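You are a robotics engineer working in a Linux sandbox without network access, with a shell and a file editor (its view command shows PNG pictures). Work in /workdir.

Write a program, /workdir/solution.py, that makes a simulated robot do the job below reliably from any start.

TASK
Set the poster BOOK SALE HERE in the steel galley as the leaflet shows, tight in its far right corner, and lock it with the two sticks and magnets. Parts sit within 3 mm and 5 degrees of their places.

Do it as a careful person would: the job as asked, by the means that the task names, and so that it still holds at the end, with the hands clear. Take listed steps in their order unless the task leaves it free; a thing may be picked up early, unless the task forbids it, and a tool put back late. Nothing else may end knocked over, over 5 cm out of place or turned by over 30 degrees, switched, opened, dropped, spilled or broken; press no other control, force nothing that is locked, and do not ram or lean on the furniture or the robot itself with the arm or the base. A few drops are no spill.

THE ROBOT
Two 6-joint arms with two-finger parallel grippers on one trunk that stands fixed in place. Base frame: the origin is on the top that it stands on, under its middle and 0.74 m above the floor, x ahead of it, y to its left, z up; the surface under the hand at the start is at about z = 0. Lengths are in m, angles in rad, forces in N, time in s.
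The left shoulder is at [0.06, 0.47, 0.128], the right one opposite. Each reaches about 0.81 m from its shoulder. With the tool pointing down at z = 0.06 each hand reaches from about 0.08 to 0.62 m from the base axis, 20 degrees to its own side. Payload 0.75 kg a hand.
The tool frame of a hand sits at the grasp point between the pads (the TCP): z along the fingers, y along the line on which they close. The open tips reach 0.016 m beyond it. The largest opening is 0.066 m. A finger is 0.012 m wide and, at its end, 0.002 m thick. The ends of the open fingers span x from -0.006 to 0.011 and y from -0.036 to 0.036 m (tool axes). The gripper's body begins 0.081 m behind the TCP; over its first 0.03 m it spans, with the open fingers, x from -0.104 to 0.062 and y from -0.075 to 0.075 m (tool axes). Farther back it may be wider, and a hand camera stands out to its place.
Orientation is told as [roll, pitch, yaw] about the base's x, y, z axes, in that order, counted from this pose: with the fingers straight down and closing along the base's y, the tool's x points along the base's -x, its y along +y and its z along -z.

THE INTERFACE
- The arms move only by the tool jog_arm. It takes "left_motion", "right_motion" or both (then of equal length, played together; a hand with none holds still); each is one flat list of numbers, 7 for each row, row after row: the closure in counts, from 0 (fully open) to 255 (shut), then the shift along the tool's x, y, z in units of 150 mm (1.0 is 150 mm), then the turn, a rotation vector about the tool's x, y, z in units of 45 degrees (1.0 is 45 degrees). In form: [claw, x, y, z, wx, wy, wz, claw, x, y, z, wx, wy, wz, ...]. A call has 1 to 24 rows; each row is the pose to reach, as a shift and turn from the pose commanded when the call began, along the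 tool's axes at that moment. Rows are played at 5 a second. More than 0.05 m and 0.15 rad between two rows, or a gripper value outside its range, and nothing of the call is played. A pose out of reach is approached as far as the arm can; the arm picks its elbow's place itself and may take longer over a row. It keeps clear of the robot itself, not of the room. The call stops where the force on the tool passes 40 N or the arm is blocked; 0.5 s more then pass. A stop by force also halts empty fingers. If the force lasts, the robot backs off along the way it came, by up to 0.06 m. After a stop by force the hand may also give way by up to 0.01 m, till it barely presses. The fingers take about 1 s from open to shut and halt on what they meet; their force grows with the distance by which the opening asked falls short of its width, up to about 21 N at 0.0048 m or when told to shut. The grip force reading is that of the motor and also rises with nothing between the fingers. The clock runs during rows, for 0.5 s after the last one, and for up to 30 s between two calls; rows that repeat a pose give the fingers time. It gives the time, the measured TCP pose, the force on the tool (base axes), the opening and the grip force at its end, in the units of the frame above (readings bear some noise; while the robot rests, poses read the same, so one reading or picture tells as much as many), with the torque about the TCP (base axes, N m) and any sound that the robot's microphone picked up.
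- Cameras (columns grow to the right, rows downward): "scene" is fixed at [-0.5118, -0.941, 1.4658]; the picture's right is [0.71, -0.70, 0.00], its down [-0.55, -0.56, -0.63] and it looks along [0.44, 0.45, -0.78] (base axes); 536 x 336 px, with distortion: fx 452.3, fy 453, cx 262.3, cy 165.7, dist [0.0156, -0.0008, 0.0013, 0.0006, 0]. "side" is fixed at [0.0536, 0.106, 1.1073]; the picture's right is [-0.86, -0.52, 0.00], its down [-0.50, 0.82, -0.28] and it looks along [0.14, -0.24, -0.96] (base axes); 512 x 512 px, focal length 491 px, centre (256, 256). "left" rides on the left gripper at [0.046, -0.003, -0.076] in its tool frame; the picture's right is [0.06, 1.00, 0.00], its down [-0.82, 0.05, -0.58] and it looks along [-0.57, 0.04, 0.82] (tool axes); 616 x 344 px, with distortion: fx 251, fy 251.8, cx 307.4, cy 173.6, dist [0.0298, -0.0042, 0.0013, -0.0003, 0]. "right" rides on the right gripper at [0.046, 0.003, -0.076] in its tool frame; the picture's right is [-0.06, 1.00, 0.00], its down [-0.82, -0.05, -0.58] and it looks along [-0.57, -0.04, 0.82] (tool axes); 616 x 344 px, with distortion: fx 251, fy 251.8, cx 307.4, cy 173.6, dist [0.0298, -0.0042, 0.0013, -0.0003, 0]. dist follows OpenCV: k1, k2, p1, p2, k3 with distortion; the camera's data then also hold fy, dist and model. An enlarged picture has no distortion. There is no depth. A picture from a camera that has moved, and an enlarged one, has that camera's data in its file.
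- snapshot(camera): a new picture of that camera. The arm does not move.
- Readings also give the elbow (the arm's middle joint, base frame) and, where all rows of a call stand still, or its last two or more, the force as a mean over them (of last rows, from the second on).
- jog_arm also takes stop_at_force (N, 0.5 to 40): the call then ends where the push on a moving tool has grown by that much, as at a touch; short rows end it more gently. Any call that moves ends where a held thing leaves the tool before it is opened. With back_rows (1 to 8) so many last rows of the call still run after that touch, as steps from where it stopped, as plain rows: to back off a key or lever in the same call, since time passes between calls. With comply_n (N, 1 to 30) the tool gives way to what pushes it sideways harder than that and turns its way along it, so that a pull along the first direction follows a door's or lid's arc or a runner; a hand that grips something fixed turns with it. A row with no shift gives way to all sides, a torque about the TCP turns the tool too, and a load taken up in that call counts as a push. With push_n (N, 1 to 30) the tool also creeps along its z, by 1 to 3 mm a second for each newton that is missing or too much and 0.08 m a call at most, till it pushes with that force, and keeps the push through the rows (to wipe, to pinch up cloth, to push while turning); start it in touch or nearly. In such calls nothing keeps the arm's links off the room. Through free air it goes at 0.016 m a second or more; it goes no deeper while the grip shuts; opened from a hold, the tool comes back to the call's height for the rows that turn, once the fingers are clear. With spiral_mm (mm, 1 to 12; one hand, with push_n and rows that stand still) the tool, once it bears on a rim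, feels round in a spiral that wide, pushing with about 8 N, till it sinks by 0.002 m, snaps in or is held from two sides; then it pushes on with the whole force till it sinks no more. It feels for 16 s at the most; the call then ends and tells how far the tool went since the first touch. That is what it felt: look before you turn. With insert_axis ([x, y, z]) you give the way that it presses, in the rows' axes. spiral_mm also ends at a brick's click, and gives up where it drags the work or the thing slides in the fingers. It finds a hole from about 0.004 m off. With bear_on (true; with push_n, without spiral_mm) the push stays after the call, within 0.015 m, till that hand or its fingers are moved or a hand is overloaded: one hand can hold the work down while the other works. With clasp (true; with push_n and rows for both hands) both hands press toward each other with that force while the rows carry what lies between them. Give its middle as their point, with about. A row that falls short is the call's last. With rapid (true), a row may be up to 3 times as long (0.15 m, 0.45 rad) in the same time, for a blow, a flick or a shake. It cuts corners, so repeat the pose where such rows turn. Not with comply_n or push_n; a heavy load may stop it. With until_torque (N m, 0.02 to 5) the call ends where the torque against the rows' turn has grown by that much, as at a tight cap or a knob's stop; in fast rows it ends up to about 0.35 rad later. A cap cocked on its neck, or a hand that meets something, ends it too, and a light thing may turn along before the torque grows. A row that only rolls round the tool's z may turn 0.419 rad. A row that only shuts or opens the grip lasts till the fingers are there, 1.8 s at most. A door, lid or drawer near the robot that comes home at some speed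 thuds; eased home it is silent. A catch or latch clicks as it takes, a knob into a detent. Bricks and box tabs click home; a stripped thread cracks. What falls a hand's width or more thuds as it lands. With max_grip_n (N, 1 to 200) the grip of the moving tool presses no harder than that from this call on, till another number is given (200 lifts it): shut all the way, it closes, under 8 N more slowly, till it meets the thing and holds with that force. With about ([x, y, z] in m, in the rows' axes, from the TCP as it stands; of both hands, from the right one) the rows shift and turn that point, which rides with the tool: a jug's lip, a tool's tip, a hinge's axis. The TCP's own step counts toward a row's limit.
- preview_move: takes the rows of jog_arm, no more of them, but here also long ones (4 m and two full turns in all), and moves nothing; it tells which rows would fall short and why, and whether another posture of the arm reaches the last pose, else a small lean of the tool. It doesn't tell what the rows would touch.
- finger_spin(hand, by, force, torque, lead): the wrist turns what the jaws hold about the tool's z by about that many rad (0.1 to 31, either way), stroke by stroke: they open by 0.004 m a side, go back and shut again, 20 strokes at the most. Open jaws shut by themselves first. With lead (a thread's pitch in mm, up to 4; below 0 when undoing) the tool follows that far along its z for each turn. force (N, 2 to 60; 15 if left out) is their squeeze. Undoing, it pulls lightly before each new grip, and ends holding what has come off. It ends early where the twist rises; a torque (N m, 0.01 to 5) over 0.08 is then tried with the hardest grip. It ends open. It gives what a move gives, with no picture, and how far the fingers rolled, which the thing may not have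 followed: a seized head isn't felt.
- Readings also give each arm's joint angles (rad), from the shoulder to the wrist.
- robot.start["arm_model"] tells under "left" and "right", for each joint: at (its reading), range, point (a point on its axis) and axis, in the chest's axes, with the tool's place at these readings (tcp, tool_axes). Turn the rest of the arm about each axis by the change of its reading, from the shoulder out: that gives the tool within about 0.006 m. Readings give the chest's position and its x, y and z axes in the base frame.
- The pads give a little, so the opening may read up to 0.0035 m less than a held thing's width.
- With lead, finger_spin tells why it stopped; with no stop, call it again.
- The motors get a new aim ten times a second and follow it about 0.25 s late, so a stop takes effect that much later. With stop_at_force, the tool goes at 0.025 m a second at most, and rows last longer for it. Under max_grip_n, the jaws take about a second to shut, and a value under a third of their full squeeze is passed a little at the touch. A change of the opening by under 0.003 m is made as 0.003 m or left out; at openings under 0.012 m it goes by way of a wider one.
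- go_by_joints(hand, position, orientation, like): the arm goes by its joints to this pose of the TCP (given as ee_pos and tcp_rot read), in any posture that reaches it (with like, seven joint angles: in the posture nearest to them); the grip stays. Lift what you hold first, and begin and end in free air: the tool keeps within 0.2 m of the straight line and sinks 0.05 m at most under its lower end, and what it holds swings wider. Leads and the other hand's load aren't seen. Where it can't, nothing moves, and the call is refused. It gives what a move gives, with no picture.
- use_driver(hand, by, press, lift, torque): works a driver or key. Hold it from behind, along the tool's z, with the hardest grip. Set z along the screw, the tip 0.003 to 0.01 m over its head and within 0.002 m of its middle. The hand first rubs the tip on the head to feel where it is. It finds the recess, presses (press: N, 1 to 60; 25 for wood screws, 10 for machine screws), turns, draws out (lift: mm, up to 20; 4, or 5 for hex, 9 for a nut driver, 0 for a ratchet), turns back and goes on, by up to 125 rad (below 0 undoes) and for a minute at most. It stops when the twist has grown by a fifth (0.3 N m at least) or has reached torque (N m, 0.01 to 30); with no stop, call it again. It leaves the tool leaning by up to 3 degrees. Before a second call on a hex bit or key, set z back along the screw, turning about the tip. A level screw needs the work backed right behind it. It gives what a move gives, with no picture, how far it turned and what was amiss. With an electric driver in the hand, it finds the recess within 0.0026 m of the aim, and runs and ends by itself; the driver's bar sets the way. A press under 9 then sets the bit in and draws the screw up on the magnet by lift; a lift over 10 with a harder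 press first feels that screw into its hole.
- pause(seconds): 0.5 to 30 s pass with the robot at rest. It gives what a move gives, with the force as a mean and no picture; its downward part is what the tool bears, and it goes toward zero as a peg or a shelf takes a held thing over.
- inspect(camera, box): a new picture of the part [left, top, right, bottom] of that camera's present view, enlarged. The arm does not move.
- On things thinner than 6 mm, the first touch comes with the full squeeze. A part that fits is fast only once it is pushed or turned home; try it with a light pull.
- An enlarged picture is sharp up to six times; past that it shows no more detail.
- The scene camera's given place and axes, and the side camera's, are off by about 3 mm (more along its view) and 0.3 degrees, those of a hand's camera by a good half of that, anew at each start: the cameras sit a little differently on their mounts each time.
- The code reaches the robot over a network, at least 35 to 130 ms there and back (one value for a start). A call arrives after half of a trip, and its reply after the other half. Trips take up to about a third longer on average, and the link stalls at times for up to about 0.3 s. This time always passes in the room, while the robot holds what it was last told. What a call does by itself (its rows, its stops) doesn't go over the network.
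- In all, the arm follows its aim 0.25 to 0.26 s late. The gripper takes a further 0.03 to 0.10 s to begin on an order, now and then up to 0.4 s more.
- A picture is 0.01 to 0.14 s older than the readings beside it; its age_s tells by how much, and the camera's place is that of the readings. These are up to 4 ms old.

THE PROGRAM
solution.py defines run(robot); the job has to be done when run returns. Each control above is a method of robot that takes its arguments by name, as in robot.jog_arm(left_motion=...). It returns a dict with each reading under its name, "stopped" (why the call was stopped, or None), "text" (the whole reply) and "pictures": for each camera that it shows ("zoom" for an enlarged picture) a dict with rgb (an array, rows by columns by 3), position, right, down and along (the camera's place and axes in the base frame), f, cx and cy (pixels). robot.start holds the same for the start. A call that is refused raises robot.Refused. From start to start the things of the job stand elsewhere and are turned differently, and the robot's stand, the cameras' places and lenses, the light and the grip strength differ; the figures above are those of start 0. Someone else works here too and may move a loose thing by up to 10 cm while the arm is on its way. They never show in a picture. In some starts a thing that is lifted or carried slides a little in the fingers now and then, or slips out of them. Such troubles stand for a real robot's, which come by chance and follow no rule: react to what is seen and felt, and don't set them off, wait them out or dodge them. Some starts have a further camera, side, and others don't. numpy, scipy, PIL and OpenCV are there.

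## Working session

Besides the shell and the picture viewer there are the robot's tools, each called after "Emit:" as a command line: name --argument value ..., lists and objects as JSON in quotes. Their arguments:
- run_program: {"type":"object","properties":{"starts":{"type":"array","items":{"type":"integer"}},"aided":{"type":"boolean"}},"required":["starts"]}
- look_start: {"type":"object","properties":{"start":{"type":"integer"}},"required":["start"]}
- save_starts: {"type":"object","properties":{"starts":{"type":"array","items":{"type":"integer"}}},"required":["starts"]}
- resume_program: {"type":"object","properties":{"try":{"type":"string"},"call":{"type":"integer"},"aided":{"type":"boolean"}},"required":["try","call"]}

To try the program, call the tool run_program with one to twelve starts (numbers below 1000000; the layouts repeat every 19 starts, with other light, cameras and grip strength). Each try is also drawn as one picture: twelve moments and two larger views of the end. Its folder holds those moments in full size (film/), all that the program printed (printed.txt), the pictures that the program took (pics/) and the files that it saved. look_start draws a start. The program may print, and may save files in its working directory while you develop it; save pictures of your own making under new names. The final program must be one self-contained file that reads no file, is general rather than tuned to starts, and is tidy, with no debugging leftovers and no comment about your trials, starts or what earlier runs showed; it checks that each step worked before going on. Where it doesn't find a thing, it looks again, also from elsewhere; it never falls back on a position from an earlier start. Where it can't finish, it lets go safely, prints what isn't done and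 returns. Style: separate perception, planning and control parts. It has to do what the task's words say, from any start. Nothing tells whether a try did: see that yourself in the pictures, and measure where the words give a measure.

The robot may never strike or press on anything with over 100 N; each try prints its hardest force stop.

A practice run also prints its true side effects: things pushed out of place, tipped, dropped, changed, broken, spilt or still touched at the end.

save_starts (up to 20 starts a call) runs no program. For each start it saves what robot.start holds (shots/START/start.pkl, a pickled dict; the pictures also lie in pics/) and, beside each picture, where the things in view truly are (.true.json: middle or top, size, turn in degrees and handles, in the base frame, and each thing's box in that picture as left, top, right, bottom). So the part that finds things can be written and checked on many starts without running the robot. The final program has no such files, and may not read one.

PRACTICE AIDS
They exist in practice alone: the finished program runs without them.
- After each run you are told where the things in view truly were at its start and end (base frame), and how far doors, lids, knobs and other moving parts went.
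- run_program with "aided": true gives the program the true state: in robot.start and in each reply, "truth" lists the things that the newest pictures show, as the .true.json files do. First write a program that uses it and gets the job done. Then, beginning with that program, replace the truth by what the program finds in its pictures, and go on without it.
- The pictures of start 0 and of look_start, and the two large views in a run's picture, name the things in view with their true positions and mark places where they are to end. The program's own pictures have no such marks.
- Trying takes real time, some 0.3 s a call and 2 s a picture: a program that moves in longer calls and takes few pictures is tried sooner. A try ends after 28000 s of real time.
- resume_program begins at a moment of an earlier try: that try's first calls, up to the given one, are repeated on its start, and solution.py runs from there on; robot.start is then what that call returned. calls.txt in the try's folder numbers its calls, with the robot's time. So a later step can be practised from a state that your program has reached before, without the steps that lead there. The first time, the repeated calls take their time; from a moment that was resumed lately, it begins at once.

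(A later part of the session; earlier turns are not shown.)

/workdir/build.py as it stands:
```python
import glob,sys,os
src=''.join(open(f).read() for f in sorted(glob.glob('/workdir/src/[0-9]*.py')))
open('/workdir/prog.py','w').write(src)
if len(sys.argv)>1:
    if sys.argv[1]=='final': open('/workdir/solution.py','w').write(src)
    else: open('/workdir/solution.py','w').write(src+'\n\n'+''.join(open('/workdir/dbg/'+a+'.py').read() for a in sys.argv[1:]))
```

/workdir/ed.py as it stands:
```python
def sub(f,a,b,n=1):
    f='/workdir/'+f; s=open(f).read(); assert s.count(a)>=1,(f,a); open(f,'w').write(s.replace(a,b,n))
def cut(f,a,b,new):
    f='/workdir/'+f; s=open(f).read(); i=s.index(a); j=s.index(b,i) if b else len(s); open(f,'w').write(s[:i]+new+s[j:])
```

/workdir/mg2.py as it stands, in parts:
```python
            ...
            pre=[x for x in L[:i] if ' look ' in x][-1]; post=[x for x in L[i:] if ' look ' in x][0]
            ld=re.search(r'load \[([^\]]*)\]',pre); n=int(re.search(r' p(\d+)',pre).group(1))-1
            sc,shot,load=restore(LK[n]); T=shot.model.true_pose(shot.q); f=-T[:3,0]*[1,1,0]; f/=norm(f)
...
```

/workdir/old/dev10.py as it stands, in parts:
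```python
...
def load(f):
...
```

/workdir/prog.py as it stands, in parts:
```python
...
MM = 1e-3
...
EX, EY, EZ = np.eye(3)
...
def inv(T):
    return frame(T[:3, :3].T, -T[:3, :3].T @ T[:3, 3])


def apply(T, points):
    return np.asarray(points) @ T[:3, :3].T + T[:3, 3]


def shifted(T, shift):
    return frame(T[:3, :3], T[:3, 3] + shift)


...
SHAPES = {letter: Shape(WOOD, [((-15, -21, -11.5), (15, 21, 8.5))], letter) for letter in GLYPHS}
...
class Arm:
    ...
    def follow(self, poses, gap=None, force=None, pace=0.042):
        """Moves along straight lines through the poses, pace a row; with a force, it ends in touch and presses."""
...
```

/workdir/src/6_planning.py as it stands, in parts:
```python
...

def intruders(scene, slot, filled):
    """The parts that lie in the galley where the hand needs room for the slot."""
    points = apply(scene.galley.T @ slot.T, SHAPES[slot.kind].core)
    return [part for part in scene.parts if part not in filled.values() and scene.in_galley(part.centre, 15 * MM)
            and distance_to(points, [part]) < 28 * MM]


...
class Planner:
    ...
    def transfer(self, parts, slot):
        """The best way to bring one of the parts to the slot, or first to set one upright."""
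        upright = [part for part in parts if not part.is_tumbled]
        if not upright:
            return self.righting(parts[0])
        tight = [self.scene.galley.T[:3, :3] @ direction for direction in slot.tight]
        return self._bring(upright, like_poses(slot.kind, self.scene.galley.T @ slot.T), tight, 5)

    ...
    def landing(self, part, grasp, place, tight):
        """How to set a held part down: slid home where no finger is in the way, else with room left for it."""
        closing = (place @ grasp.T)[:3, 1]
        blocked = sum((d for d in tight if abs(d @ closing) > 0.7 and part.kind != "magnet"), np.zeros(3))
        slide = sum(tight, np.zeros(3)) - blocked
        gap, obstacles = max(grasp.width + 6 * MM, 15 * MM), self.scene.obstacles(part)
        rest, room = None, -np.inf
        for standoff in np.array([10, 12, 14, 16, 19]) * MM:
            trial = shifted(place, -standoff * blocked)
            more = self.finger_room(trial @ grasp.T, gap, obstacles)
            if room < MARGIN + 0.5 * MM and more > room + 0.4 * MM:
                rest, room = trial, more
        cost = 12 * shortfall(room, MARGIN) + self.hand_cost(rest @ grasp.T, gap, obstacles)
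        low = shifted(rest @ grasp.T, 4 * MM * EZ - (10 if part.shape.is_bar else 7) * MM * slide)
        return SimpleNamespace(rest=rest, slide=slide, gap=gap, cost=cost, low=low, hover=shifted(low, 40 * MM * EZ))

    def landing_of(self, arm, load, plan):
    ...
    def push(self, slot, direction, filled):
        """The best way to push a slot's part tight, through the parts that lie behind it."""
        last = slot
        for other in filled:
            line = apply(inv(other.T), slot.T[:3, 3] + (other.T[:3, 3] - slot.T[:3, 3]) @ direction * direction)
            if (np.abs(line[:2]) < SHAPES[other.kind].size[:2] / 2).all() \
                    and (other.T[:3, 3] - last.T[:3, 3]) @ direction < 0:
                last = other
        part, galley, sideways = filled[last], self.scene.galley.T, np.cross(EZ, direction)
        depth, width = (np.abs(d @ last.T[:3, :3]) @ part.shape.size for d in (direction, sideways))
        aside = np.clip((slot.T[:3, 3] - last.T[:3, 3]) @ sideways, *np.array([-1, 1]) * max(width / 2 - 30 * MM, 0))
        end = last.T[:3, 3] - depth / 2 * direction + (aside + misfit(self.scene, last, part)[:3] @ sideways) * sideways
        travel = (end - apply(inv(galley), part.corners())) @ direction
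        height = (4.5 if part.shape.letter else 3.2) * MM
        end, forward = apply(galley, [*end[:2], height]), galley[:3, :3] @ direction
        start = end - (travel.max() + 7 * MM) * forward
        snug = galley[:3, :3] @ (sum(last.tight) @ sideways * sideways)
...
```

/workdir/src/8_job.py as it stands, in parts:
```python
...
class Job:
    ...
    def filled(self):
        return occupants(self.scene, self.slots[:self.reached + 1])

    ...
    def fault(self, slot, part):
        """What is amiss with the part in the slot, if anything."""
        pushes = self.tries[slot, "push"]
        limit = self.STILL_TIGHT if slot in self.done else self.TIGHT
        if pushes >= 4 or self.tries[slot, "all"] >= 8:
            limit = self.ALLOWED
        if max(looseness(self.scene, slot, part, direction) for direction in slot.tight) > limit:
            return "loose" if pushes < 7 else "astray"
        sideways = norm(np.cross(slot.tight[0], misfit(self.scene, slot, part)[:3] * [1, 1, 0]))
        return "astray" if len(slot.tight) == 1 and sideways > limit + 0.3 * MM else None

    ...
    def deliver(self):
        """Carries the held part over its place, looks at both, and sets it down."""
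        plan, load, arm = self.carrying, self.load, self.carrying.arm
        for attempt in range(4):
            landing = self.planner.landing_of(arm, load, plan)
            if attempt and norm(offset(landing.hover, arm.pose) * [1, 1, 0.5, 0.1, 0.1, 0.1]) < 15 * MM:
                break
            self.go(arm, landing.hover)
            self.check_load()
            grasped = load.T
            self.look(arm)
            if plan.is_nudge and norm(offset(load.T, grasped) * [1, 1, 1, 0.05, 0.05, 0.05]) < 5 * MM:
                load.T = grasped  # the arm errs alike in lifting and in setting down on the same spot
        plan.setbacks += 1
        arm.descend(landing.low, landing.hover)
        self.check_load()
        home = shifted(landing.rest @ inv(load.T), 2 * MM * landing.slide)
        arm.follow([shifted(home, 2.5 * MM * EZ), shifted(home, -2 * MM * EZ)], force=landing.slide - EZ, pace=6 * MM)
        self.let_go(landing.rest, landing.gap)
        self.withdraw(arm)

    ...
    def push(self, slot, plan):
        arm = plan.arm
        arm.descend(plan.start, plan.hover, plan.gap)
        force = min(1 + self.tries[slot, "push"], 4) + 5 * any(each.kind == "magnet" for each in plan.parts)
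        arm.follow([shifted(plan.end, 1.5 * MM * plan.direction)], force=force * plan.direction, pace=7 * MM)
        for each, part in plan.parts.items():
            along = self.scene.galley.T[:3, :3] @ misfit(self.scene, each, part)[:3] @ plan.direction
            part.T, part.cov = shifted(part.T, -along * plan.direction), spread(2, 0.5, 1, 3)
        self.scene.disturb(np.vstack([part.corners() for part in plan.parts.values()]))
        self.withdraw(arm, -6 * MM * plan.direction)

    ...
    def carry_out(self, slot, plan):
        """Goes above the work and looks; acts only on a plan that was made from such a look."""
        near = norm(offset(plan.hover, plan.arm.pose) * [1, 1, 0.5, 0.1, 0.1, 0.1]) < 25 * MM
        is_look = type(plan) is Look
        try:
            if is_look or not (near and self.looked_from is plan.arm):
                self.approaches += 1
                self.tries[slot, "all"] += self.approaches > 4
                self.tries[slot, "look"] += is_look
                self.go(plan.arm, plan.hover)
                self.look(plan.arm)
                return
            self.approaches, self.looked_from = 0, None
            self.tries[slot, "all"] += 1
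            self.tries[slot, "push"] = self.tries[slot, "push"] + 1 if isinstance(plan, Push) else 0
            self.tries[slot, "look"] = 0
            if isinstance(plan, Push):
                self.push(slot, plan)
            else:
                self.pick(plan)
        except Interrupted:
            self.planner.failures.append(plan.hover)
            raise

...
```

```bash
cd /workdir; sed -i 's/pre).group(1))-1/pre).group(1))/' mg2.py; python mg2.py runs/014_* | sed 's/014_start//; s/  */ /g'
```

```text
1 123 foot first left fwd [-0. 1.] lean -14 err fwd -0.6 lowmiss fwd 0.6 endmiss fwd -1.8 z 2.7 load [ 0.9 -0.2 -0.9]
1 141 side first left fwd [-1. -0.] lean -14 err fwd 0.2 lowmiss fwd -0.1 endmiss fwd -0.5 z 2.9 load [ 0.4 0.1 -1.7]
11 146 foot first right fwd [-0. 1.] lean -0 err fwd -1.2 lowmiss fwd -0.7 endmiss fwd -0.3 z 1.5 load [ 1.1 0.2 -0.3]
11 149 side first left fwd [-1. 0.] lean -0 err fwd -0.3 lowmiss fwd 0.1 endmiss fwd -0.8 z 2.6 load [-0.1 0.4 2.9]
13 129 foot first right fwd [0. 1.] lean -0 err fwd -0.3 lowmiss fwd 2.1 endmiss fwd 4.6 z 6.3 load [-0.2 0. 0. ]
13 133 side first left fwd [-1. 0.] lean -14 err fwd -1.4 lowmiss fwd 0.6 endmiss fwd -0.3 z 2.7 load [-0.8 0.1 -0.8]
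15 122 foot first right fwd [0. 1.] lean -0 err fwd 2.1 lowmiss fwd 0.4 endmiss fwd 0.1 z 1.7 load [ 1.6 0. -1.1]
15 124 foot nudge right fwd [0. 1.] lean -0 err fwd 0.2 lowmiss fwd 0.3 endmiss fwd -0.4 z 0.5 load [ 2.5 -0. -1.4]
15 127 side first left fwd [-1. 0.] lean -7 err fwd -1.0 lowmiss fwd 0.0 endmiss fwd -0.8 z 1.5 load [-0.1 0.1 -0.4]
16 136 foot first right fwd [0. 1.] lean -0 err fwd -1.2 lowmiss fwd 0.6 endmiss fwd 0.6 z 1.7 load [-2.1 0.2 -2.3]
16 139 side first left fwd [ 1. -0.] lean 21 err fwd 2.3 lowmiss fwd 0.7 endmiss fwd 0.8 z 2.8 load [-0.2 -0.2 -1.1]
17 137 foot first right fwd [0. 1.] lean -0 err fwd -1.6 lowmiss fwd -0.9 endmiss fwd -1.2 z 1.6 load [-0.6 0.2 -1.3]
17 139 foot nudge right fwd [0. 1.] lean -0 err fwd -0.9 lowmiss fwd 0.1 endmiss fwd -0.4 z 0.4 load [-1.4 -0. -0.9]
17 143 side first left fwd [-1. 0.] lean -14 err fwd -0.3 lowmiss fwd 0.4 endmiss fwd -0.5 z 1.9 load [ 1.2 -0.1 -0.2]
18 119 foot first right fwd [-0. 1.] lean -0 err fwd -1.6 lowmiss fwd -1.0 endmiss fwd 0.6 z 2.5 load [-2.3 -0.2 -0.7]
18 121 foot nudge right fwd [-0. 1.] lean -0 err fwd 0.3 lowmiss fwd -0.1 endmiss fwd 0.2 z 0.2 load [-3.2 0.1 -1. ]
18 124 side first left fwd [-1. -0.] lean -14 err fwd -1.4 lowmiss fwd 0.1 endmiss fwd -0.6 z 3.2 load [ 0.1 0.1 -1.9]
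19 138 foot first right fwd [-0. 1.] lean -0 err fwd 0.2 lowmiss fwd -0.7 endmiss fwd -0.2 z 0.9 load [ 0.4 0.1 -1.8]
19 141 side first left fwd [-1. 0.] lean -21 err fwd -1.5 lowmiss fwd 0.0 endmiss fwd -1.5 z 1.9 load [ 0.1 0.5 -0.9]
21 127 foot first left fwd [-0. 1.] lean -0 err fwd -1.3 lowmiss fwd -0.9 endmiss fwd -0.7 z 1.5 load [ 0.5 0. -1. ]
21 133 side first left fwd [-1. -0.] lean -28 err fwd -4.2 lowmiss fwd -0.1 endmiss fwd -1.8 z 1.5 load [0.6 0.1 0.4]
21 137 side nudge left fwd [-1. -0.] lean -0 err fwd 0.7 lowmiss fwd -0.2 endmiss fwd -0.3 z -0.2 load [ 0.3 0.2 -1.4]
23 153 foot first right fwd [-0. 1.] lean -0 err fwd 1.4 lowmiss fwd -0.6 endmiss fwd -0.3 z 0.7 load [ 2.6 -0.1 -1.9]
23 156 side first left fwd [-1. -0.] lean -7 err fwd 0.2 lowmiss fwd -0.8 endmiss fwd -1.4 z 1.8 load [ 2.2 0.1 -1.8]
33 151 foot first right fwd [-0. -1.] lean -0 err fwd -1.0 lowmiss fwd 0.1 endmiss fwd -2.1 z 1.6 load [ 0.4 0.3 -0.3]
33 157 foot nudge right fwd [-0. -1.] lean -0 err fwd -0.2 lowmiss fwd 0.4 endmiss fwd -0.4 z 0.0 load [-0.1 0.2 -0.6]
33 160 side first left fwd [-1. 0.] lean -14 err fwd -0.7 lowmiss fwd 0.4 endmiss fwd -1.5 z 3.2 load [2. 0.1 0.3]
33 173 side first left fwd [-1. 0.] lean -7 err fwd 0.1 lowmiss fwd -0.4 endmiss fwd -2.3 z 6.5 load [ 2.7 0.3 -6.5]
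9 141 foot first right fwd [-0. -1.] lean -0 err fwd -1.8 lowmiss fwd -0.2 endmiss fwd -0.8 z 1.4 load [-1. 0. -0.4]
9 145 foot nudge right fwd [0. 1.] lean -0 err fwd 4.9 lowmiss fwd 0.1 endmiss fwd 0.7 z 0.1 load [-2.9 0. -0.9]
9 160 foot nudge right fwd [0. 1.] lean -0 err fwd 2.7 lowmiss fwd -0.1 endmiss fwd 1.0 z -0.1 load [-0.3 -0.1 -0.3]
9 162 foot nudge right fwd [-0. 1.] lean -0 err fwd 2.6 lowmiss fwd 0.2 endmiss fwd 0.8 z 0.0 load [-2. 0.1 -1.1]
9 184 foot nudge right fwd [0. 1.] lean -0 err fwd 1.1 lowmiss fwd -0.0 endmiss fwd 1.6 z 0.3 load [-0.6 -0. 0.6]
9 193 side first left fwd [-1. 0.] lean -14 err fwd -2.3 lowmiss fwd -0.2 endmiss fwd -1.2 z 2.4 load [ 0.9 0.1 -2.5]
9 197 side nudge left fwd [-1. 0.] lean -7 err fwd -1.2 lowmiss fwd -0.1 endmiss fwd -1.0 z 0.1 load [-1.1 -0.1 -1.8]
```

```bash
cd /workdir; mkdir -p old/src_ctx7; cp src/*.py old/src_ctx7/; cat > e1.py <<'E'
from ed import *
P,J='src/6_planning.py','src/8_job.py'
sub(P,'''        low = shifted(rest @ grasp.T, 4 * MM * EZ - (10 if part.shape.is_bar else 7) * MM * slide)
        return SimpleNamespace(rest=rest, slide=slide, gap=gap, cost=cost, low=low, hover=shifted(low, 40 * MM * EZ))
''','''        clear = 3 * MM * (part.kind == "magnet")  # a magnet is kept off the steel till it is home
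        home = shifted(rest @ grasp.T, 2 * MM * slide + clear * EZ)
        low = shifted(home, 4 * MM * EZ - (12 if part.shape.is_bar else 9) * MM * slide)
        return SimpleNamespace(rest=rest, slide=slide, gap=gap, cost=cost, home=home, low=low,
                               hover=shifted(low, 40 * MM * EZ))
''')
sub(J,'''        home = shifted(landing.rest @ inv(load.T), 2 * MM * landing.slide)
        arm.follow([shifted(home, 2.5 * MM * EZ), shifted(home, -2 * MM * EZ)], force=landing.slide - EZ, pace=6 * MM)
''','''        way = [shifted(landing.home, height * MM * EZ) for height in (2.5, -2)]
        arm.follow(way, force=landing.slide - EZ, pace=6 * MM)
''')
sub(P,'''        """The best way to push a slot's part tight, through the parts that lie behind it."""
        last = slot
        for other in filled:
            line = apply(inv(other.T), slot.T[:3, 3] + (other.T[:3, 3] - slot.T[:3, 3]) @ direction * direction)
            if (np.abs(line[:2]) < SHAPES[other.kind].size[:2] / 2).all() \\
                    and (other.T[:3, 3] - last.T[:3, 3]) @ direction < 0:
                last = other
''','''        """The best way to push a slot's part tight through the parts behind it; a magnet there is set anew."""
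        last = hindmost(slot, direction, filled)
        if last.kind == "magnet":
            return self.transfer([filled[last]], last)
''')
sub(P,'''def intruders(scene''','''def hindmost(slot, direction, filled):
    """The last of the filled slots in the line behind this one."""
    last = slot
    for other in filled:
        line = apply(inv(other.T), slot.T[:3, 3] + (other.T[:3, 3] - slot.T[:3, 3]) @ direction * direction)
        in_line = (np.abs(line[:2]) < SHAPES[other.kind].size[:2] / 2).all()
        if in_line and (other.T[:3, 3] - last.T[:3, 3]) @ direction < 0:
            last = other
    return last


def intruders(scene''')
sub(J,'''        force = min(1 + self.tries[slot, "push"], 4) + 5 * any(each.kind == "magnet" for each in plan.parts)
''','''        force = min(1 + self.tries[slot, "push"], 4)
''')
sub(J,'''        if pushes >= 4 or self.tries[slot, "all"] >= 8:''','''        if pushes >= 4 or self.tries[slot, "act"] >= 8:''')
sub(J,'''            self.tries[slot, "all"] += 1
''','''            self.tries.update([(slot, "all"), (slot, "act")])
''')
E
python e1.py; python build.py rec full; grep -n "tries" src/8_job.py
```

```text
22:        self.tries = Counter()
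157:            part, looks = filled.get(slot), self.tries[slot, "look"]
167:            self.tries[slot, "look"] = 0
177:        pushes = self.tries[slot, "push"]
179:        if pushes >= 4 or self.tries[slot, "act"] >= 8:
277:        force = min(1 + self.tries[slot, "push"], 4)
306:            if plan is None or self.tries[slot, "all"] > 30:
318:                self.tries[slot, "all"] += self.approaches > 4
319:                self.tries[slot, "look"] += is_look
324:            self.tries.update([(slot, "all"), (slot, "act")])
325:            self.tries[slot, "push"] = self.tries[slot, "push"] + 1 if isinstance(plan, Push) else 0
326:            self.tries[slot, "look"] = 0
369:        raise Stuck("too many tries")
```

Emit:
run_program --starts '[38,40,41,42,43,44,45,46,47,48,50,52]'

```text
start 38: the program ran to its end; ended at 1322 s after 733 calls; force stops 0; side effects: none; picture: runs/015_start38/film.png
truly, at the start (base frame, m): letter b block middle [0.214, -0.514, 0.018], turned -48.0 degrees; letter o block middle [0.165, 0.277, 0.012], turned -160.0 degrees; letter o block middle [0.486, -0.431, 0.021], turned 97.0 degrees; letter k block middle [0.255, 0.134, 0.021], turned -93.0 degrees; thin spacing strip middle [0.492, 0.001, 0.017], turned -72.0 degrees; letter s block middle [0.17, -0.23, 0.012], turned 46.0 degrees; letter a block middle [0.397, 0.342, 0.019], turned -168.0 degrees; letter l block middle [0.316, 0.163, 0.021], turned -116.0 degrees; letter e block middle [0.176, 0.031, 0.012], turned -133.0 degrees; thin spacing strip middle [0.449, 0.177, 0.017], turned -172.0 degrees; letter h block middle [0.496, 0.228, 0.021], turned 149.0 degrees; letter e block middle [0.229, -0.432, 0.021], turned -124.0 degrees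; letter r block middle [0.236, -0.23, 0.021], turned 49.0 degrees; letter e block middle [0.379, -0.514, 0.018], turned 84.0 degrees; long side stick middle [0.405, -0.295, 0.017], turned -90.0 degrees; short foot stick middle [0.492, -0.257, 0.017], turned -89.0 degrees
truly, at the end (base frame, m): letter b block middle [0.416, -0.17, 0.025], turned -90.0 degrees; letter o block middle [0.416, -0.11, 0.025], turned -90.0 degrees; letter o block middle [0.416, -0.14, 0.025], turned 90.0 degrees; letter k block middle [0.415, -0.08, 0.025], turned -90.0 degrees; thin spacing strip middle [0.341, -0.125, 0.021], turned -90.0 degrees; letter s block middle [0.366, -0.17, 0.025], turned -90.0 degrees; letter a block middle [0.366, -0.14, 0.025], turned -90.0 degrees; letter l block middle [0.366, -0.11, 0.025], turned -90.0 degrees; letter e block middle [0.316, -0.14, 0.025], turned -90.0 degrees; thin spacing strip middle [0.391, -0.125, 0.021], turned -90.0 degrees; letter h block middle [0.316, -0.17, 0.025], turned -90.0 degrees; letter e block middle [0.315, -0.081, 0.025], turned -90.0 degrees; letter r block middle [0.316, -0.111, 0.025], turned -90.0 degrees; letter e block middle [0.365, -0.08, 0.025], turned -90.0 degrees; long side stick middle [0.366, -0.055, 0.021], turned 0.0 degrees; short foot stick middle [0.285, -0.127, 0.021], turned -90.0 degrees
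The poster is set and locked.
wall 2059 cpu 97 calls 733 pics 185 MB 160

start 40: the program ran to its end; ended at 1200 s after 673 calls; force stops 0; side effects: none; picture: runs/015_start40/film.png
truly, at the start (base frame, m): letter b block middle [0.215, -0.276, 0.021], turned 24.0 degrees; letter o block middle [0.217, 0.417, 0.021], turned -180.0 degrees; letter o block middle [0.358, -0.211, 0.021], turned 77.0 degrees; letter k block middle [0.089, 0.213, 0.012], turned 133.0 degrees; thin spacing strip middle [0.383, 0.352, 0.017], turned -160.0 degrees; letter s block middle [0.275, -0.147, 0.021], turned 30.0 degrees; letter a block middle [0.508, 0.233, 0.021], turned 87.0 degrees; letter l block middle [0.514, 0.17, 0.02], turned 123.0 degrees; letter e block middle [0.254, 0.203, 0.021], turned -113.0 degrees; thin spacing strip middle [0.44, 0.433, 0.017], turned 176.0 degrees; letter h block middle [0.325, 0.478, 0.021], turned 91.0 degrees; letter e block middle [0.163, 0.076, 0.012], turned -144.0 degrees; letter r block middle [0.195, -0.101, 0.017], turned 127.0 degrees; letter e block middle [0.463, -0.349, 0.021], turned 154.0 degrees; long side stick middle [0.405, -0.145, 0.017], turned -90.0 degrees; short foot stick middle [0.46, -0.131, 0.017], turned -111.0 degrees
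truly, at the end (base frame, m): letter b block middle [0.418, -0.016, 0.025], turned -90.0 degrees; letter o block middle [0.418, 0.014, 0.025], turned -90.0 degrees; letter o block middle [0.418, 0.044, 0.025], turned 90.0 degrees; letter k block middle [0.418, 0.074, 0.025], turned -90.0 degrees; thin spacing strip middle [0.393, 0.029, 0.021], turned 90.0 degrees; letter s block middle [0.368, -0.016, 0.025], turned -90.0 degrees; letter a block middle [0.368, 0.014, 0.025], turned -90.0 degrees; letter l block middle [0.368, 0.044, 0.025], turned -90.0 degrees; letter e block middle [0.368, 0.074, 0.025], turned -90.0 degrees; thin spacing strip middle [0.343, 0.029, 0.021], turned 90.0 degrees; letter h block middle [0.318, -0.016, 0.025], turned -90.0 degrees; letter e block middle [0.318, 0.014, 0.025], turned -90.0 degrees; letter r block middle [0.318, 0.044, 0.025], turned -90.0 degrees; letter e block middle [0.318, 0.074, 0.025], turned -90.0 degrees; long side stick middle [0.369, 0.099, 0.021], turned -180.0 degrees; short foot stick middle [0.287, 0.029, 0.021], turned -90.0 degrees
The poster is set and locked.
wall 1822 cpu 75 calls 673 pics 151 MB 158

start 41: the program ran to its end; ended at 1129 s after 640 calls; force stops 0; side effects: none; picture: runs/015_start41/film.png
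truly, at the start (base frame, m): letter b block middle [0.218, -0.307, 0.021], turned 18.0 degrees; letter o block middle [0.217, 0.395, 0.017], turned 93.0 degrees; letter o block middle [0.312, -0.283, 0.021], turned 89.0 degrees; letter k block middle [0.146, -0.087, 0.012], turned 52.0 degrees; thin spacing strip middle [0.481, 0.02, 0.017], turned 79.0 degrees; letter s block middle [0.255, -0.254, 0.021], turned -90.0 degrees; letter a block middle [0.322, 0.347, 0.021], turned -167.0 degrees; letter l block middle [0.386, 0.342, 0.021], turned -170.0 degrees; letter e block middle [0.282, 0.113, 0.021], turned -21.0 degrees; thin spacing strip middle [0.505, 0.344, 0.017], turned -51.0 degrees; letter h block middle [0.5, 0.124, 0.021], turned 88.0 degrees; letter e block middle [0.127, -0.191, 0.012], turned 172.0 degrees; letter r block middle [0.218, -0.193, 0.021], turned 19.0 degrees; letter e block middle [0.346, -0.35, 0.021], turned -79.0 degrees; long side stick middle [0.385, -0.219, 0.017], turned -93.0 degrees; short foot stick middle [0.468, -0.334, 0.017], turned -101.0 degrees
truly, at the end (base frame, m): letter b block middle [0.418, -0.115, 0.025], turned -90.0 degrees; letter o block middle [0.418, -0.056, 0.025], turned 90.0 degrees; letter o block middle [0.418, -0.085, 0.025], turned 90.0 degrees; letter k block middle [0.418, -0.026, 0.025], turned -90.0 degrees; thin spacing strip middle [0.343, -0.071, 0.021], turned 90.0 degrees; letter s block middle [0.368, -0.116, 0.025], turned -90.0 degrees; letter a block middle [0.368, -0.086, 0.025], turned -90.0 degrees; letter l block middle [0.368, -0.056, 0.025], turned -90.0 degrees; letter e block middle [0.318, -0.026, 0.025], turned -90.0 degrees; thin spacing strip middle [0.393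, -0.071, 0.021], turned -90.0 degrees; letter h block middle [0.318, -0.116, 0.025], turned -90.0 degrees; letter e block middle [0.368, -0.026, 0.025], turned -90.0 degrees; letter r block middle [0.318, -0.056, 0.025], turned -90.0 degrees; letter e block middle [0.318, -0.086, 0.025], turned -90.0 degrees; long side stick middle [0.369, -0.001, 0.021], turned 0.0 degrees; short foot stick middle [0.287, -0.071, 0.021], turned -90.0 degrees
Setback: stopped in row 6 (right hand): the held thing left the tool; the commanded pose is now the measured one
The poster is set and locked.
wall 1801 cpu 96 calls 640 pics 156 MB 160

start 42: the program ran to its end; ended at 1126 s after 634 calls; force stops 0; side effects: none; picture: runs/015_start42/film.png
truly, at the start (base frame, m): letter b block middle [0.26, -0.4, 0.021], turned 9.0 degrees; letter o block middle [0.171, 0.363, 0.012], turned -54.0 degrees; letter o block middle [0.333, -0.254, 0.021], turned -88.0 degrees; letter k block middle [0.248, 0.313, 0.021], turned 173.0 degrees; thin spacing strip middle [0.516, 0.235, 0.016], turned 131.0 degrees; letter s block middle [0.255, -0.254, 0.021], turned -90.0 degrees; letter a block middle [0.506, 0.104, 0.021], turned 120.0 degrees; letter l block middle [0.324, 0.302, 0.021], turned -153.0 degrees; letter e block middle [0.176, 0.006, 0.012], turned -16.0 degrees; thin spacing strip middle [0.468, 0.336, 0.017], turned -173.0 degrees; letter h block middle [0.317, 0.198, 0.021], turned 77.0 degrees; letter e block middle [0.166, -0.285, 0.012], turned -174.0 degrees; letter r block middle [0.213, -0.2, 0.021], turned -3.0 degrees; letter e block middle [0.308, -0.339, 0.021], turned -2.0 degrees; long side stick middle [0.405, -0.245, 0.017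], turned -90.0 degrees; short foot stick middle [0.492, -0.276, 0.017], turned 89.0 degrees
truly, at the end (base frame, m): letter b block middle [0.419, -0.116, 0.025], turned -90.0 degrees; letter o block middle [0.418, -0.056, 0.025], turned 90.0 degrees; letter o block middle [0.419, -0.086, 0.025], turned 90.0 degrees; letter k block middle [0.418, -0.026, 0.025], turned -90.0 degrees; thin spacing strip middle [0.394, -0.071, 0.021], turned 90.0 degrees; letter s block middle [0.369, -0.116, 0.025], turned -90.0 degrees; letter a block middle [0.369, -0.086, 0.025], turned -90.0 degrees; letter l block middle [0.368, -0.056, 0.025], turned -90.0 degrees; letter e block middle [0.368, -0.026, 0.025], turned -90.0 degrees; thin spacing strip middle [0.344, -0.071, 0.021], turned 90.0 degrees; letter h block middle [0.319, -0.116, 0.025], turned -90.0 degrees; letter e block middle [0.319, -0.086, 0.025], turned -90.0 degrees; letter r block middle [0.318, -0.056, 0.025], turned -90.0 degrees; letter e block middle [0.318, -0.026, 0.025], turned -90.0 degrees; long side stick middle [0.369, -0.001, 0.021], turned -180.0 degrees; short foot stick middle [0.288, -0.072, 0.021], turned 90.0 degrees
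The poster is set and locked.
wall 1763 cpu 88 calls 634 pics 161 MB 158

start 43: the program ran to its end; ended at 1140 s after 592 calls; force stops 0; side effects: none; picture: runs/015_start43/film.png
truly, at the start (base frame, m): letter b block middle [0.114, -0.089, 0.012], turned 161.0 degrees; letter o block middle [0.286, 0.481, 0.021], turned 119.0 degrees; letter o block middle [0.304, -0.285, 0.021], turned -20.0 degrees; letter k block middle [0.276, 0.401, 0.021], turned -111.0 degrees; thin spacing strip middle [0.499, 0.141, 0.017], turned 56.0 degrees; letter s block middle [0.242, -0.17, 0.021], turned -163.0 degrees; letter a block middle [0.291, 0.26, 0.021], turned -172.0 degrees; letter l block middle [0.372, 0.378, 0.021], turned 47.0 degrees; letter e block middle [0.174, 0.211, 0.012], turned 120.0 degrees; thin spacing strip middle [0.482, 0.3, 0.017], turned 34.0 degrees; letter h block middle [0.369, 0.454, 0.021], turned -133.0 degrees; letter e block middle [0.17, -0.279, 0.012], turned 2.0 degrees; letter r block middle [0.255, -0.091, 0.021], turned -88.0 degrees; letter e block middle [0.298, -0.365, 0.018], turned 158.0 degrees; long side stick middle [0.405, -0.145, 0.017], turned -90.0 degrees; short foot stick middle [0.477, -0.185, 0.017], turned -87.0 degrees
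truly, at the end (base frame, m): letter b block middle [0.419, -0.016, 0.025], turned -90.0 degrees; letter o block middle [0.419, 0.014, 0.025], turned -90.0 degrees; letter o block middle [0.418, 0.044, 0.025], turned 90.0 degrees; letter k block middle [0.418, 0.074, 0.025], turned -90.0 degrees; thin spacing strip middle [0.344, 0.029, 0.021], turned 90.0 degrees; letter s block middle [0.369, -0.016, 0.025], turned -90.0 degrees; letter a block middle [0.369, 0.014, 0.025], turned -90.0 degrees; letter l block middle [0.369, 0.044, 0.025], turned -90.0 degrees; letter e block middle [0.368, 0.074, 0.025], turned -90.0 degrees; thin spacing strip middle [0.394, 0.029, 0.021], turned -90.0 degrees; letter h block middle [0.319, -0.016, 0.025], turned -90.0 degrees; letter e block middle [0.319, 0.014, 0.025], turned -90.0 degrees; letter r block middle [0.319, 0.044, 0.025], turned -90.0 degrees; letter e block middle [0.318, 0.074, 0.025], turned -90.0 degrees; long side stick middle [0.369, 0.099, 0.021], turned -180.0 degrees; short foot stick middle [0.288, 0.028, 0.021], turned -90.0 degrees
The poster is set and locked.
wall 1770 cpu 72 calls 592 pics 141 MB 158

start 44: the program ran to its end; ended at 1234 s after 656 calls; force stops 0; side effects: none; picture: runs/015_start44/film.png
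truly, at the start (base frame, m): letter b block middle [0.279, -0.43, 0.021], turned -35.0 degrees; letter o block middle [0.212, 0.175, 0.021], turned 12.0 degrees; letter o block middle [0.344, -0.405, 0.021], turned -26.0 degrees; letter k block middle [0.174, 0.384, 0.012], turned -65.0 degrees; thin spacing strip middle [0.355, 0.171, 0.017], turned 25.0 degrees; letter s block middle [0.236, -0.245, 0.021], turned 115.0 degrees; letter a block middle [0.304, 0.38, 0.021], turned 8.0 degrees; letter l block middle [0.385, 0.282, 0.021], turned -58.0 degrees; letter e block middle [0.173, 0.06, 0.012], turned -125.0 degrees; thin spacing strip middle [0.5, 0.11, 0.017], turned -5.0 degrees; letter h block middle [0.506, 0.163, 0.021], turned 110.0 degrees; letter e block middle [0.212, -0.382, 0.021], turned -176.0 degrees; letter r block middle [0.172, -0.25, 0.012], turned -116.0 degrees; letter e block middle [0.326, -0.277, 0.021], turned 84.0 degrees; long side stick middle [0.405, -0.245, 0.017], turned -90.0 degrees; short foot stick middle [0.453, -0.268, 0.017], turned 96.0 degrees
truly, at the end (base frame, m): letter b block middle [0.419, -0.116, 0.025], turned -90.0 degrees; letter o block middle [0.419, -0.056, 0.025], turned 90.0 degrees; letter o block middle [0.419, -0.086, 0.025], turned -90.0 degrees; letter k block middle [0.418, -0.026, 0.025], turned -90.0 degrees; thin spacing strip middle [0.394, -0.072, 0.021], turned -90.0 degrees; letter s block middle [0.369, -0.117, 0.025], turned -90.0 degrees; letter a block middle [0.369, -0.087, 0.025], turned -90.0 degrees; letter l block middle [0.369, -0.057, 0.025], turned -90.0 degrees; letter e block middle [0.318, -0.027, 0.025], turned -90.0 degrees; thin spacing strip middle [0.344, -0.072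, 0.021], turned -90.0 degrees; letter h block middle [0.319, -0.117, 0.025], turned -90.0 degrees; letter e block middle [0.319, -0.087, 0.025], turned -90.0 degrees; letter r block middle [0.319, -0.057, 0.025], turned -90.0 degrees; letter e block middle [0.368, -0.027, 0.025], turned -90.0 degrees; long side stick middle [0.369, -0.002, 0.021], turned 0.0 degrees; short foot stick middle [0.288, -0.072, 0.021], turned 90.0 degrees
Setback: stopped in row 8 (right hand): the held thing left the tool; the commanded pose is now the measured one
The poster is set and locked.
wall 1906 cpu 84 calls 656 pics 153 MB 160

start 45: the program ran to its end; ended at 1092 s after 621 calls; force stops 0; side effects: none; picture: runs/015_start45/film.png
truly, at the start (base frame, m): letter b block middle [0.169, -0.361, 0.012], turned 51.0 degrees; letter o block middle [0.244, 0.443, 0.021], turned 12.0 degrees; letter o block middle [0.333, -0.154, 0.021], turned -88.0 degrees; letter k block middle [0.14, 0.083, 0.012], turned 165.0 degrees; thin spacing strip middle [0.49, 0.047, 0.017], turned -105.0 degrees; letter s block middle [0.248, -0.196, 0.021], turned 2.0 degrees; letter a block middle [0.4, 0.294, 0.021], turned -20.0 degrees; letter l block middle [0.379, 0.385, 0.021], turned -112.0 degrees; letter e block middle [0.193, 0.245, 0.017], turned 52.0 degrees; thin spacing strip middle [0.518, 0.283, 0.016], turned 129.0 degrees; letter h block middle [0.508, 0.383, 0.021], turned -77.0 degrees; letter e block middle [0.184, -0.247, 0.012], turned -26.0 degrees; letter r block middle [0.199, -0.099, 0.018], turned 149.0 degrees; letter e block middle [0.371, -0.304, 0.021], turned -122.0 degrees; long side stick middle [0.405, -0.145, 0.017], turned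 -90.0 degrees; short foot stick middle [0.46, -0.145, 0.017], turned -90.0 degrees
truly, at the end (base frame, m): letter b block middle [0.418, -0.016, 0.025], turned -90.0 degrees; letter o block middle [0.418, 0.014, 0.025], turned 90.0 degrees; letter o block middle [0.418, 0.044, 0.025], turned -90.0 degrees; letter k block middle [0.418, 0.074, 0.025], turned -90.0 degrees; thin spacing strip middle [0.343, 0.03, 0.021], turned -90.0 degrees; letter s block middle [0.368, -0.016, 0.025], turned -90.0 degrees; letter a block middle [0.368, 0.014, 0.025], turned -90.0 degrees; letter l block middle [0.368, 0.044, 0.025], turned -90.0 degrees; letter e block middle [0.368, 0.074, 0.025], turned -90.0 degrees; thin spacing strip middle [0.393, 0.029, 0.021], turned 90.0 degrees; letter h block middle [0.318, -0.015, 0.025], turned -90.0 degrees; letter e block middle [0.318, 0.015, 0.025], turned -90.0 degrees; letter r block middle [0.318, 0.045, 0.025], turned -90.0 degrees; letter e block middle [0.318, 0.075, 0.025], turned -90.0 degrees; long side stick middle [0.369, 0.099, 0.021], turned 180.0 degrees; short foot stick middle [0.287, 0.029, 0.021], turned -90.0 degrees
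The poster is set and locked.
wall 1726 cpu 70 calls 621 pics 145 MB 159

start 46: the program ran to its end; ended at 1174 s after 603 calls; force stops 0; side effects: none; picture: runs/015_start46/film.png
truly, at the start (base frame, m): letter b block middle [0.169, -0.297, 0.012], turned 39.0 degrees; letter o block middle [0.222, 0.458, 0.021], turned -6.0 degrees; letter o block middle [0.333, -0.154, 0.021], turned -88.0 degrees; letter k block middle [0.286, 0.269, 0.021], turned 138.0 degrees; thin spacing strip middle [0.521, 0.212, 0.008], turned -89.0 degrees; letter s block middle [0.255, -0.154, 0.021], turned -90.0 degrees; letter a block middle [0.386, 0.404, 0.021], turned 71.0 degrees; letter l block middle [0.423, 0.225, 0.021], turned 151.0 degrees; letter e block middle [0.169, 0.128, 0.012], turned -143.0 degrees; thin spacing strip middle [0.379, 0.462, 0.017], turned -168.0 degrees; letter h block middle [0.493, 0.436, 0.021], turned 107.0 degrees; letter e block middle [0.228, -0.23, 0.021], turned -21.0 degrees; letter r block middle [0.172, -0.111, 0.012], turned 96.0 degrees; letter e block middle [0.333, -0.259, 0.021], turned 22.0 degrees; long side stick middle [0.405, -0.145, 0.017], turned -90.0 degrees; short foot stick middle [0.445, -0.121, 0.017], turned 86.0 degrees
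truly, at the end (base frame, m): letter b block middle [0.418, -0.015, 0.025], turned -90.0 degrees; letter o block middle [0.418, 0.015, 0.025], turned 90.0 degrees; letter o block middle [0.418, 0.045, 0.025], turned 90.0 degrees; letter k block middle [0.418, 0.075, 0.025], turned -90.0 degrees; thin spacing strip middle [0.343, 0.029, 0.021], turned -90.0 degrees; letter s block middle [0.368, -0.016, 0.025], turned -90.0 degrees; letter a block middle [0.368, 0.014, 0.025], turned -90.0 degrees; letter l block middle [0.368, 0.044, 0.025], turned -90.0 degrees; letter e block middle [0.368, 0.074, 0.025], turned -90.0 degrees; thin spacing strip middle [0.393, 0.029, 0.021], turned 90.0 degrees; letter h block middle [0.318, -0.016, 0.025], turned -90.0 degrees; letter e block middle [0.318, 0.074, 0.025], turned -90.0 degrees; letter r block middle [0.318, 0.044, 0.025], turned -90.0 degrees; letter e block middle [0.318, 0.014, 0.025], turned -90.0 degrees; long side stick middle [0.369, 0.099, 0.021], turned 0.0 degrees; short foot stick middle [0.287, 0.028, 0.021], turned 90.0 degrees
The poster is set and locked.
wall 1800 cpu 79 calls 603 pics 140 MB 158

start 47: the program ran to its end; ended at 1247 s after 713 calls; force stops 0; side effects: none; picture: runs/015_start47/film.png
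truly, at the start (base frame, m): letter b block middle [0.201, -0.408, 0.018], turned 168.0 degrees; letter o block middle [0.106, 0.072, 0.012], turned -100.0 degrees; letter o block middle [0.332, -0.275, 0.021], turned -50.0 degrees; letter k block middle [0.177, 0.314, 0.012], turned -77.0 degrees; thin spacing strip middle [0.297, 0.224, 0.017], turned -88.0 degrees; letter s block middle [0.175, -0.182, 0.012], turned -56.0 degrees; letter a block middle [0.488, -0.043, 0.021], turned -150.0 degrees; letter l block middle [0.387, 0.366, 0.021], turned 161.0 degrees; letter e block middle [0.188, 0.147, 0.016], turned 77.0 degrees; thin spacing strip middle [0.518, 0.175, 0.016], turned -32.0 degrees; letter h block middle [0.352, 0.165, 0.021], turned 175.0 degrees; letter e block middle [0.169, -0.3, 0.012], turned 161.0 degrees; letter r block middle [0.237, -0.22, 0.021], turned 173.0 degrees; letter e block middle [0.376, -0.459, 0.02], turned -41.0 degrees; long side stick middle [0.392, -0.283, 0.017], turned -87.0 degrees; short foot stick middle [0.46, -0.245, 0.017], turned -90.0 degrees
truly, at the end (base frame, m): letter b block middle [0.418, -0.116, 0.025], turned -90.0 degrees; letter o block middle [0.418, -0.056, 0.025], turned -90.0 degrees; letter o block middle [0.418, -0.086, 0.025], turned 90.0 degrees; letter k block middle [0.418, -0.026, 0.025], turned -90.0 degrees; thin spacing strip middle [0.343, -0.071, 0.021], turned 90.0 degrees; letter s block middle [0.368, -0.116, 0.025], turned -90.0 degrees; letter a block middle [0.368, -0.086, 0.025], turned -90.0 degrees; letter l block middle [0.368, -0.056, 0.025], turned -90.0 degrees; letter e block middle [0.318, -0.087, 0.025], turned -90.0 degrees; thin spacing strip middle [0.393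, -0.071, 0.021], turned -90.0 degrees; letter h block middle [0.318, -0.117, 0.025], turned -90.0 degrees; letter e block middle [0.318, -0.027, 0.025], turned -90.0 degrees; letter r block middle [0.318, -0.057, 0.025], turned -90.0 degrees; letter e block middle [0.368, -0.026, 0.025], turned -90.0 degrees; long side stick middle [0.369, -0.001, 0.021], turned -180.0 degrees; short foot stick middle [0.287, -0.073, 0.021], turned -90.0 degrees
Setback: a move fell short
The poster is set and locked.
wall 1957 cpu 81 calls 713 pics 155 MB 160

start 48: the program ran to its end; ended at 1055 s after 570 calls; force stops 0; side effects: none; picture: runs/015_start48/film.png
truly, at the start (base frame, m): letter b block middle [0.116, -0.2, 0.012], turned 69.0 degrees; letter o block middle [0.233, 0.185, 0.021], turned 48.0 degrees; letter o block middle [0.32, -0.289, 0.021], turned -158.0 degrees; letter k block middle [0.174, 0.33, 0.012], turned 46.0 degrees; thin spacing strip middle [0.427, 0.347, 0.017], turned 19.0 degrees; letter s block middle [0.241, -0.257, 0.021], turned 172.0 degrees; letter a block middle [0.3, 0.354, 0.021], turned -85.0 degrees; letter l block middle [0.348, 0.133, 0.021], turned -65.0 degrees; letter e block middle [0.171, 0.091, 0.012], turned 98.0 degrees; thin spacing strip middle [0.448, 0.213, 0.017], turned -149.0 degrees; letter h block middle [0.487, 0.123, 0.021], turned 7.0 degrees; letter e block middle [0.222, -0.446, 0.021], turned 19.0 degrees; letter r block middle [0.198, -0.191, 0.018], turned 56.0 degrees; letter e block middle [0.284, -0.451, 0.021], turned 17.0 degrees; long side stick middle [0.405, -0.245, 0.017], turned -90.0 degrees; short foot stick middle [0.447, -0.312, 0.017], turned 86.0 degrees
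truly, at the end (base frame, m): letter b block middle [0.418, -0.116, 0.025], turned -90.0 degrees; letter o block middle [0.418, -0.086, 0.025], turned 90.0 degrees; letter o block middle [0.418, -0.056, 0.025], turned 90.0 degrees; letter k block middle [0.418, -0.025, 0.025], turned -90.0 degrees; thin spacing strip middle [0.427, 0.347, 0.017], turned 19.0 degrees; letter s block middle [0.368, -0.115, 0.025], turned -90.0 degrees; letter a block middle [0.3, 0.354, 0.021], turned -85.0 degrees; letter l block middle [0.348, 0.133, 0.021], turned -65.0 degrees; letter e block middle [0.171, 0.091, 0.012], turned 98.0 degrees; thin spacing strip middle [0.393, -0.071, 0.021], turned 90.0 degrees; letter h block middle [0.487, 0.123, 0.021], turned 7.0 degrees; letter e block middle [0.222, -0.446, 0.021], turned 19.0 degrees; letter r block middle [0.198, -0.191, 0.018], turned 56.0 degrees; letter e block middle [0.284, -0.451, 0.021], turned 17.0 degrees; long side stick middle [0.405, -0.245, 0.017], turned -90.0 degrees; short foot stick middle [0.447, -0.312, 0.017], turned 86.0 degrees
Stopped: no A is to be found. Not done: letter 2 (A) of SALE, letter 3 (L) of SALE, letter 4 (E) of SALE, the strip after SALE, letter 1 (H) of HERE, letter 2 (E) of HERE, letter 3 (R) of HERE, letter 4 (E) of HERE, the foot stick, the side stick, the foot magnet, the side magnet
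wall 1721 cpu 208 calls 570 pics 201 MB 159

start 50: the program ran to its end; ended at 1229 s after 634 calls; force stops 0; side effects: none; picture: runs/015_start50/film.png
truly, at the start (base frame, m): letter b block middle [0.226, -0.365, 0.018], turned 53.0 degrees; letter o block middle [0.262, 0.291, 0.021], turned -106.0 degrees; letter o block middle [0.289, -0.283, 0.021], turned -31.0 degrees; letter k block middle [0.165, 0.318, 0.012], turned 177.0 degrees; thin spacing strip middle [0.5, 0.286, 0.017], turned -108.0 degrees; letter s block middle [0.173, -0.089, 0.012], turned 102.0 degrees; letter a block middle [0.518, 0.131, 0.018], turned 157.0 degrees; letter l block middle [0.399, 0.472, 0.021], turned -116.0 degrees; letter e block middle [0.181, 0.212, 0.012], turned 62.0 degrees; thin spacing strip middle [0.45, 0.265, 0.017], turned -90.0 degrees; letter h block middle [0.4, 0.411, 0.021], turned 131.0 degrees; letter e block middle [0.166, 0.015, 0.012], turned 83.0 degrees; letter r block middle [0.234, -0.122, 0.021], turned 2.0 degrees; letter e block middle [0.371, -0.26, 0.021], turned -26.0 degrees; long side stick middle [0.405, -0.145, 0.017], turned -90.0 degrees; short foot stick middle [0.466, -0.26, 0.017], turned -64.0 degrees
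truly, at the end (base frame, m): letter b block middle [0.418, -0.016, 0.025], turned -90.0 degrees; letter o block middle [0.418, 0.014, 0.025], turned -90.0 degrees; letter o block middle [0.418, 0.044, 0.025], turned 90.0 degrees; letter k block middle [0.418, 0.074, 0.025], turned -90.0 degrees; thin spacing strip middle [0.343, 0.029, 0.021], turned 90.0 degrees; letter s block middle [0.368, -0.016, 0.025], turned -90.0 degrees; letter a block middle [0.368, 0.014, 0.025], turned -90.0 degrees; letter l block middle [0.368, 0.044, 0.025], turned -90.0 degrees; letter e block middle [0.318, 0.074, 0.025], turned -90.0 degrees; thin spacing strip middle [0.393, 0.029, 0.021], turned 90.0 degrees; letter h block middle [0.318, -0.016, 0.025], turned -90.0 degrees; letter e block middle [0.368, 0.074, 0.025], turned -90.0 degrees; letter r block middle [0.318, 0.044, 0.025], turned -90.0 degrees; letter e block middle [0.318, 0.014, 0.025], turned -90.0 degrees; long side stick middle [0.369, 0.099, 0.021], turned 180.0 degrees; short foot stick middle [0.287, 0.028, 0.021], turned -90.0 degrees
The poster is set and locked.
wall 1841 cpu 75 calls 634 pics 146 MB 160

start 52: the program ran to its end; ended at 1171 s after 629 calls; force stops 0; side effects: none; picture: runs/015_start52/film.png
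truly, at the start (base frame, m): letter b block middle [0.2, -0.431, 0.018], turned -83.0 degrees; letter o block middle [0.227, 0.363, 0.021], turned 102.0 degrees; letter o block middle [0.444, -0.45, 0.021], turned 113.0 degrees; letter k block middle [0.169, 0.224, 0.012], turned 90.0 degrees; thin spacing strip middle [0.405, 0.165, 0.017], turned -90.0 degrees; letter s block middle [0.255, -0.197, 0.021], turned 165.0 degrees; letter a block middle [0.453, 0.233, 0.021], turned 1.0 degrees; letter l block middle [0.337, 0.206, 0.021], turned 161.0 degrees; letter e block middle [0.2, 0.142, 0.017], turned -2.0 degrees; thin spacing strip middle [0.48, 0.123, 0.017], turned -23.0 degrees; letter h block middle [0.337, 0.104, 0.021], turned 100.0 degrees; letter e block middle [0.191, -0.349, 0.017], turned 45.0 degrees; letter r block middle [0.176, -0.286, 0.012], turned -53.0 degrees; letter e block middle [0.299, -0.26, 0.021], turned -143.0 degrees; long side stick middle [0.405, -0.245, 0.017], turned -90.0 degrees; short foot stick middle [0.46, -0.245, 0.017], turned -90.0 degrees
truly, at the end (base frame, m): letter b block middle [0.419, -0.116, 0.025], turned -90.0 degrees; letter o block middle [0.418, -0.056, 0.025], turned -90.0 degrees; letter o block middle [0.418, -0.086, 0.025], turned -90.0 degrees; letter k block middle [0.418, -0.026, 0.025], turned -90.0 degrees; thin spacing strip middle [0.393, -0.071, 0.021], turned -90.0 degrees; letter s block middle [0.369, -0.116, 0.025], turned -90.0 degrees; letter a block middle [0.368, -0.086, 0.025], turned -90.0 degrees; letter l block middle [0.368, -0.056, 0.025], turned -90.0 degrees; letter e block middle [0.318, -0.026, 0.025], turned -90.0 degrees; thin spacing strip middle [0.343, -0.071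, 0.021], turned -90.0 degrees; letter h block middle [0.319, -0.116, 0.025], turned -90.0 degrees; letter e block middle [0.368, -0.026, 0.025], turned -90.0 degrees; letter r block middle [0.318, -0.056, 0.025], turned -90.0 degrees; letter e block middle [0.318, -0.086, 0.025], turned -90.0 degrees; long side stick middle [0.369, -0.001, 0.021], turned 0.0 degrees; short foot stick middle [0.287, -0.071, 0.021], turned -90.0 degrees
The poster is set and locked.
wall 1856 cpu 83 calls 629 pics 154 MB 158
```

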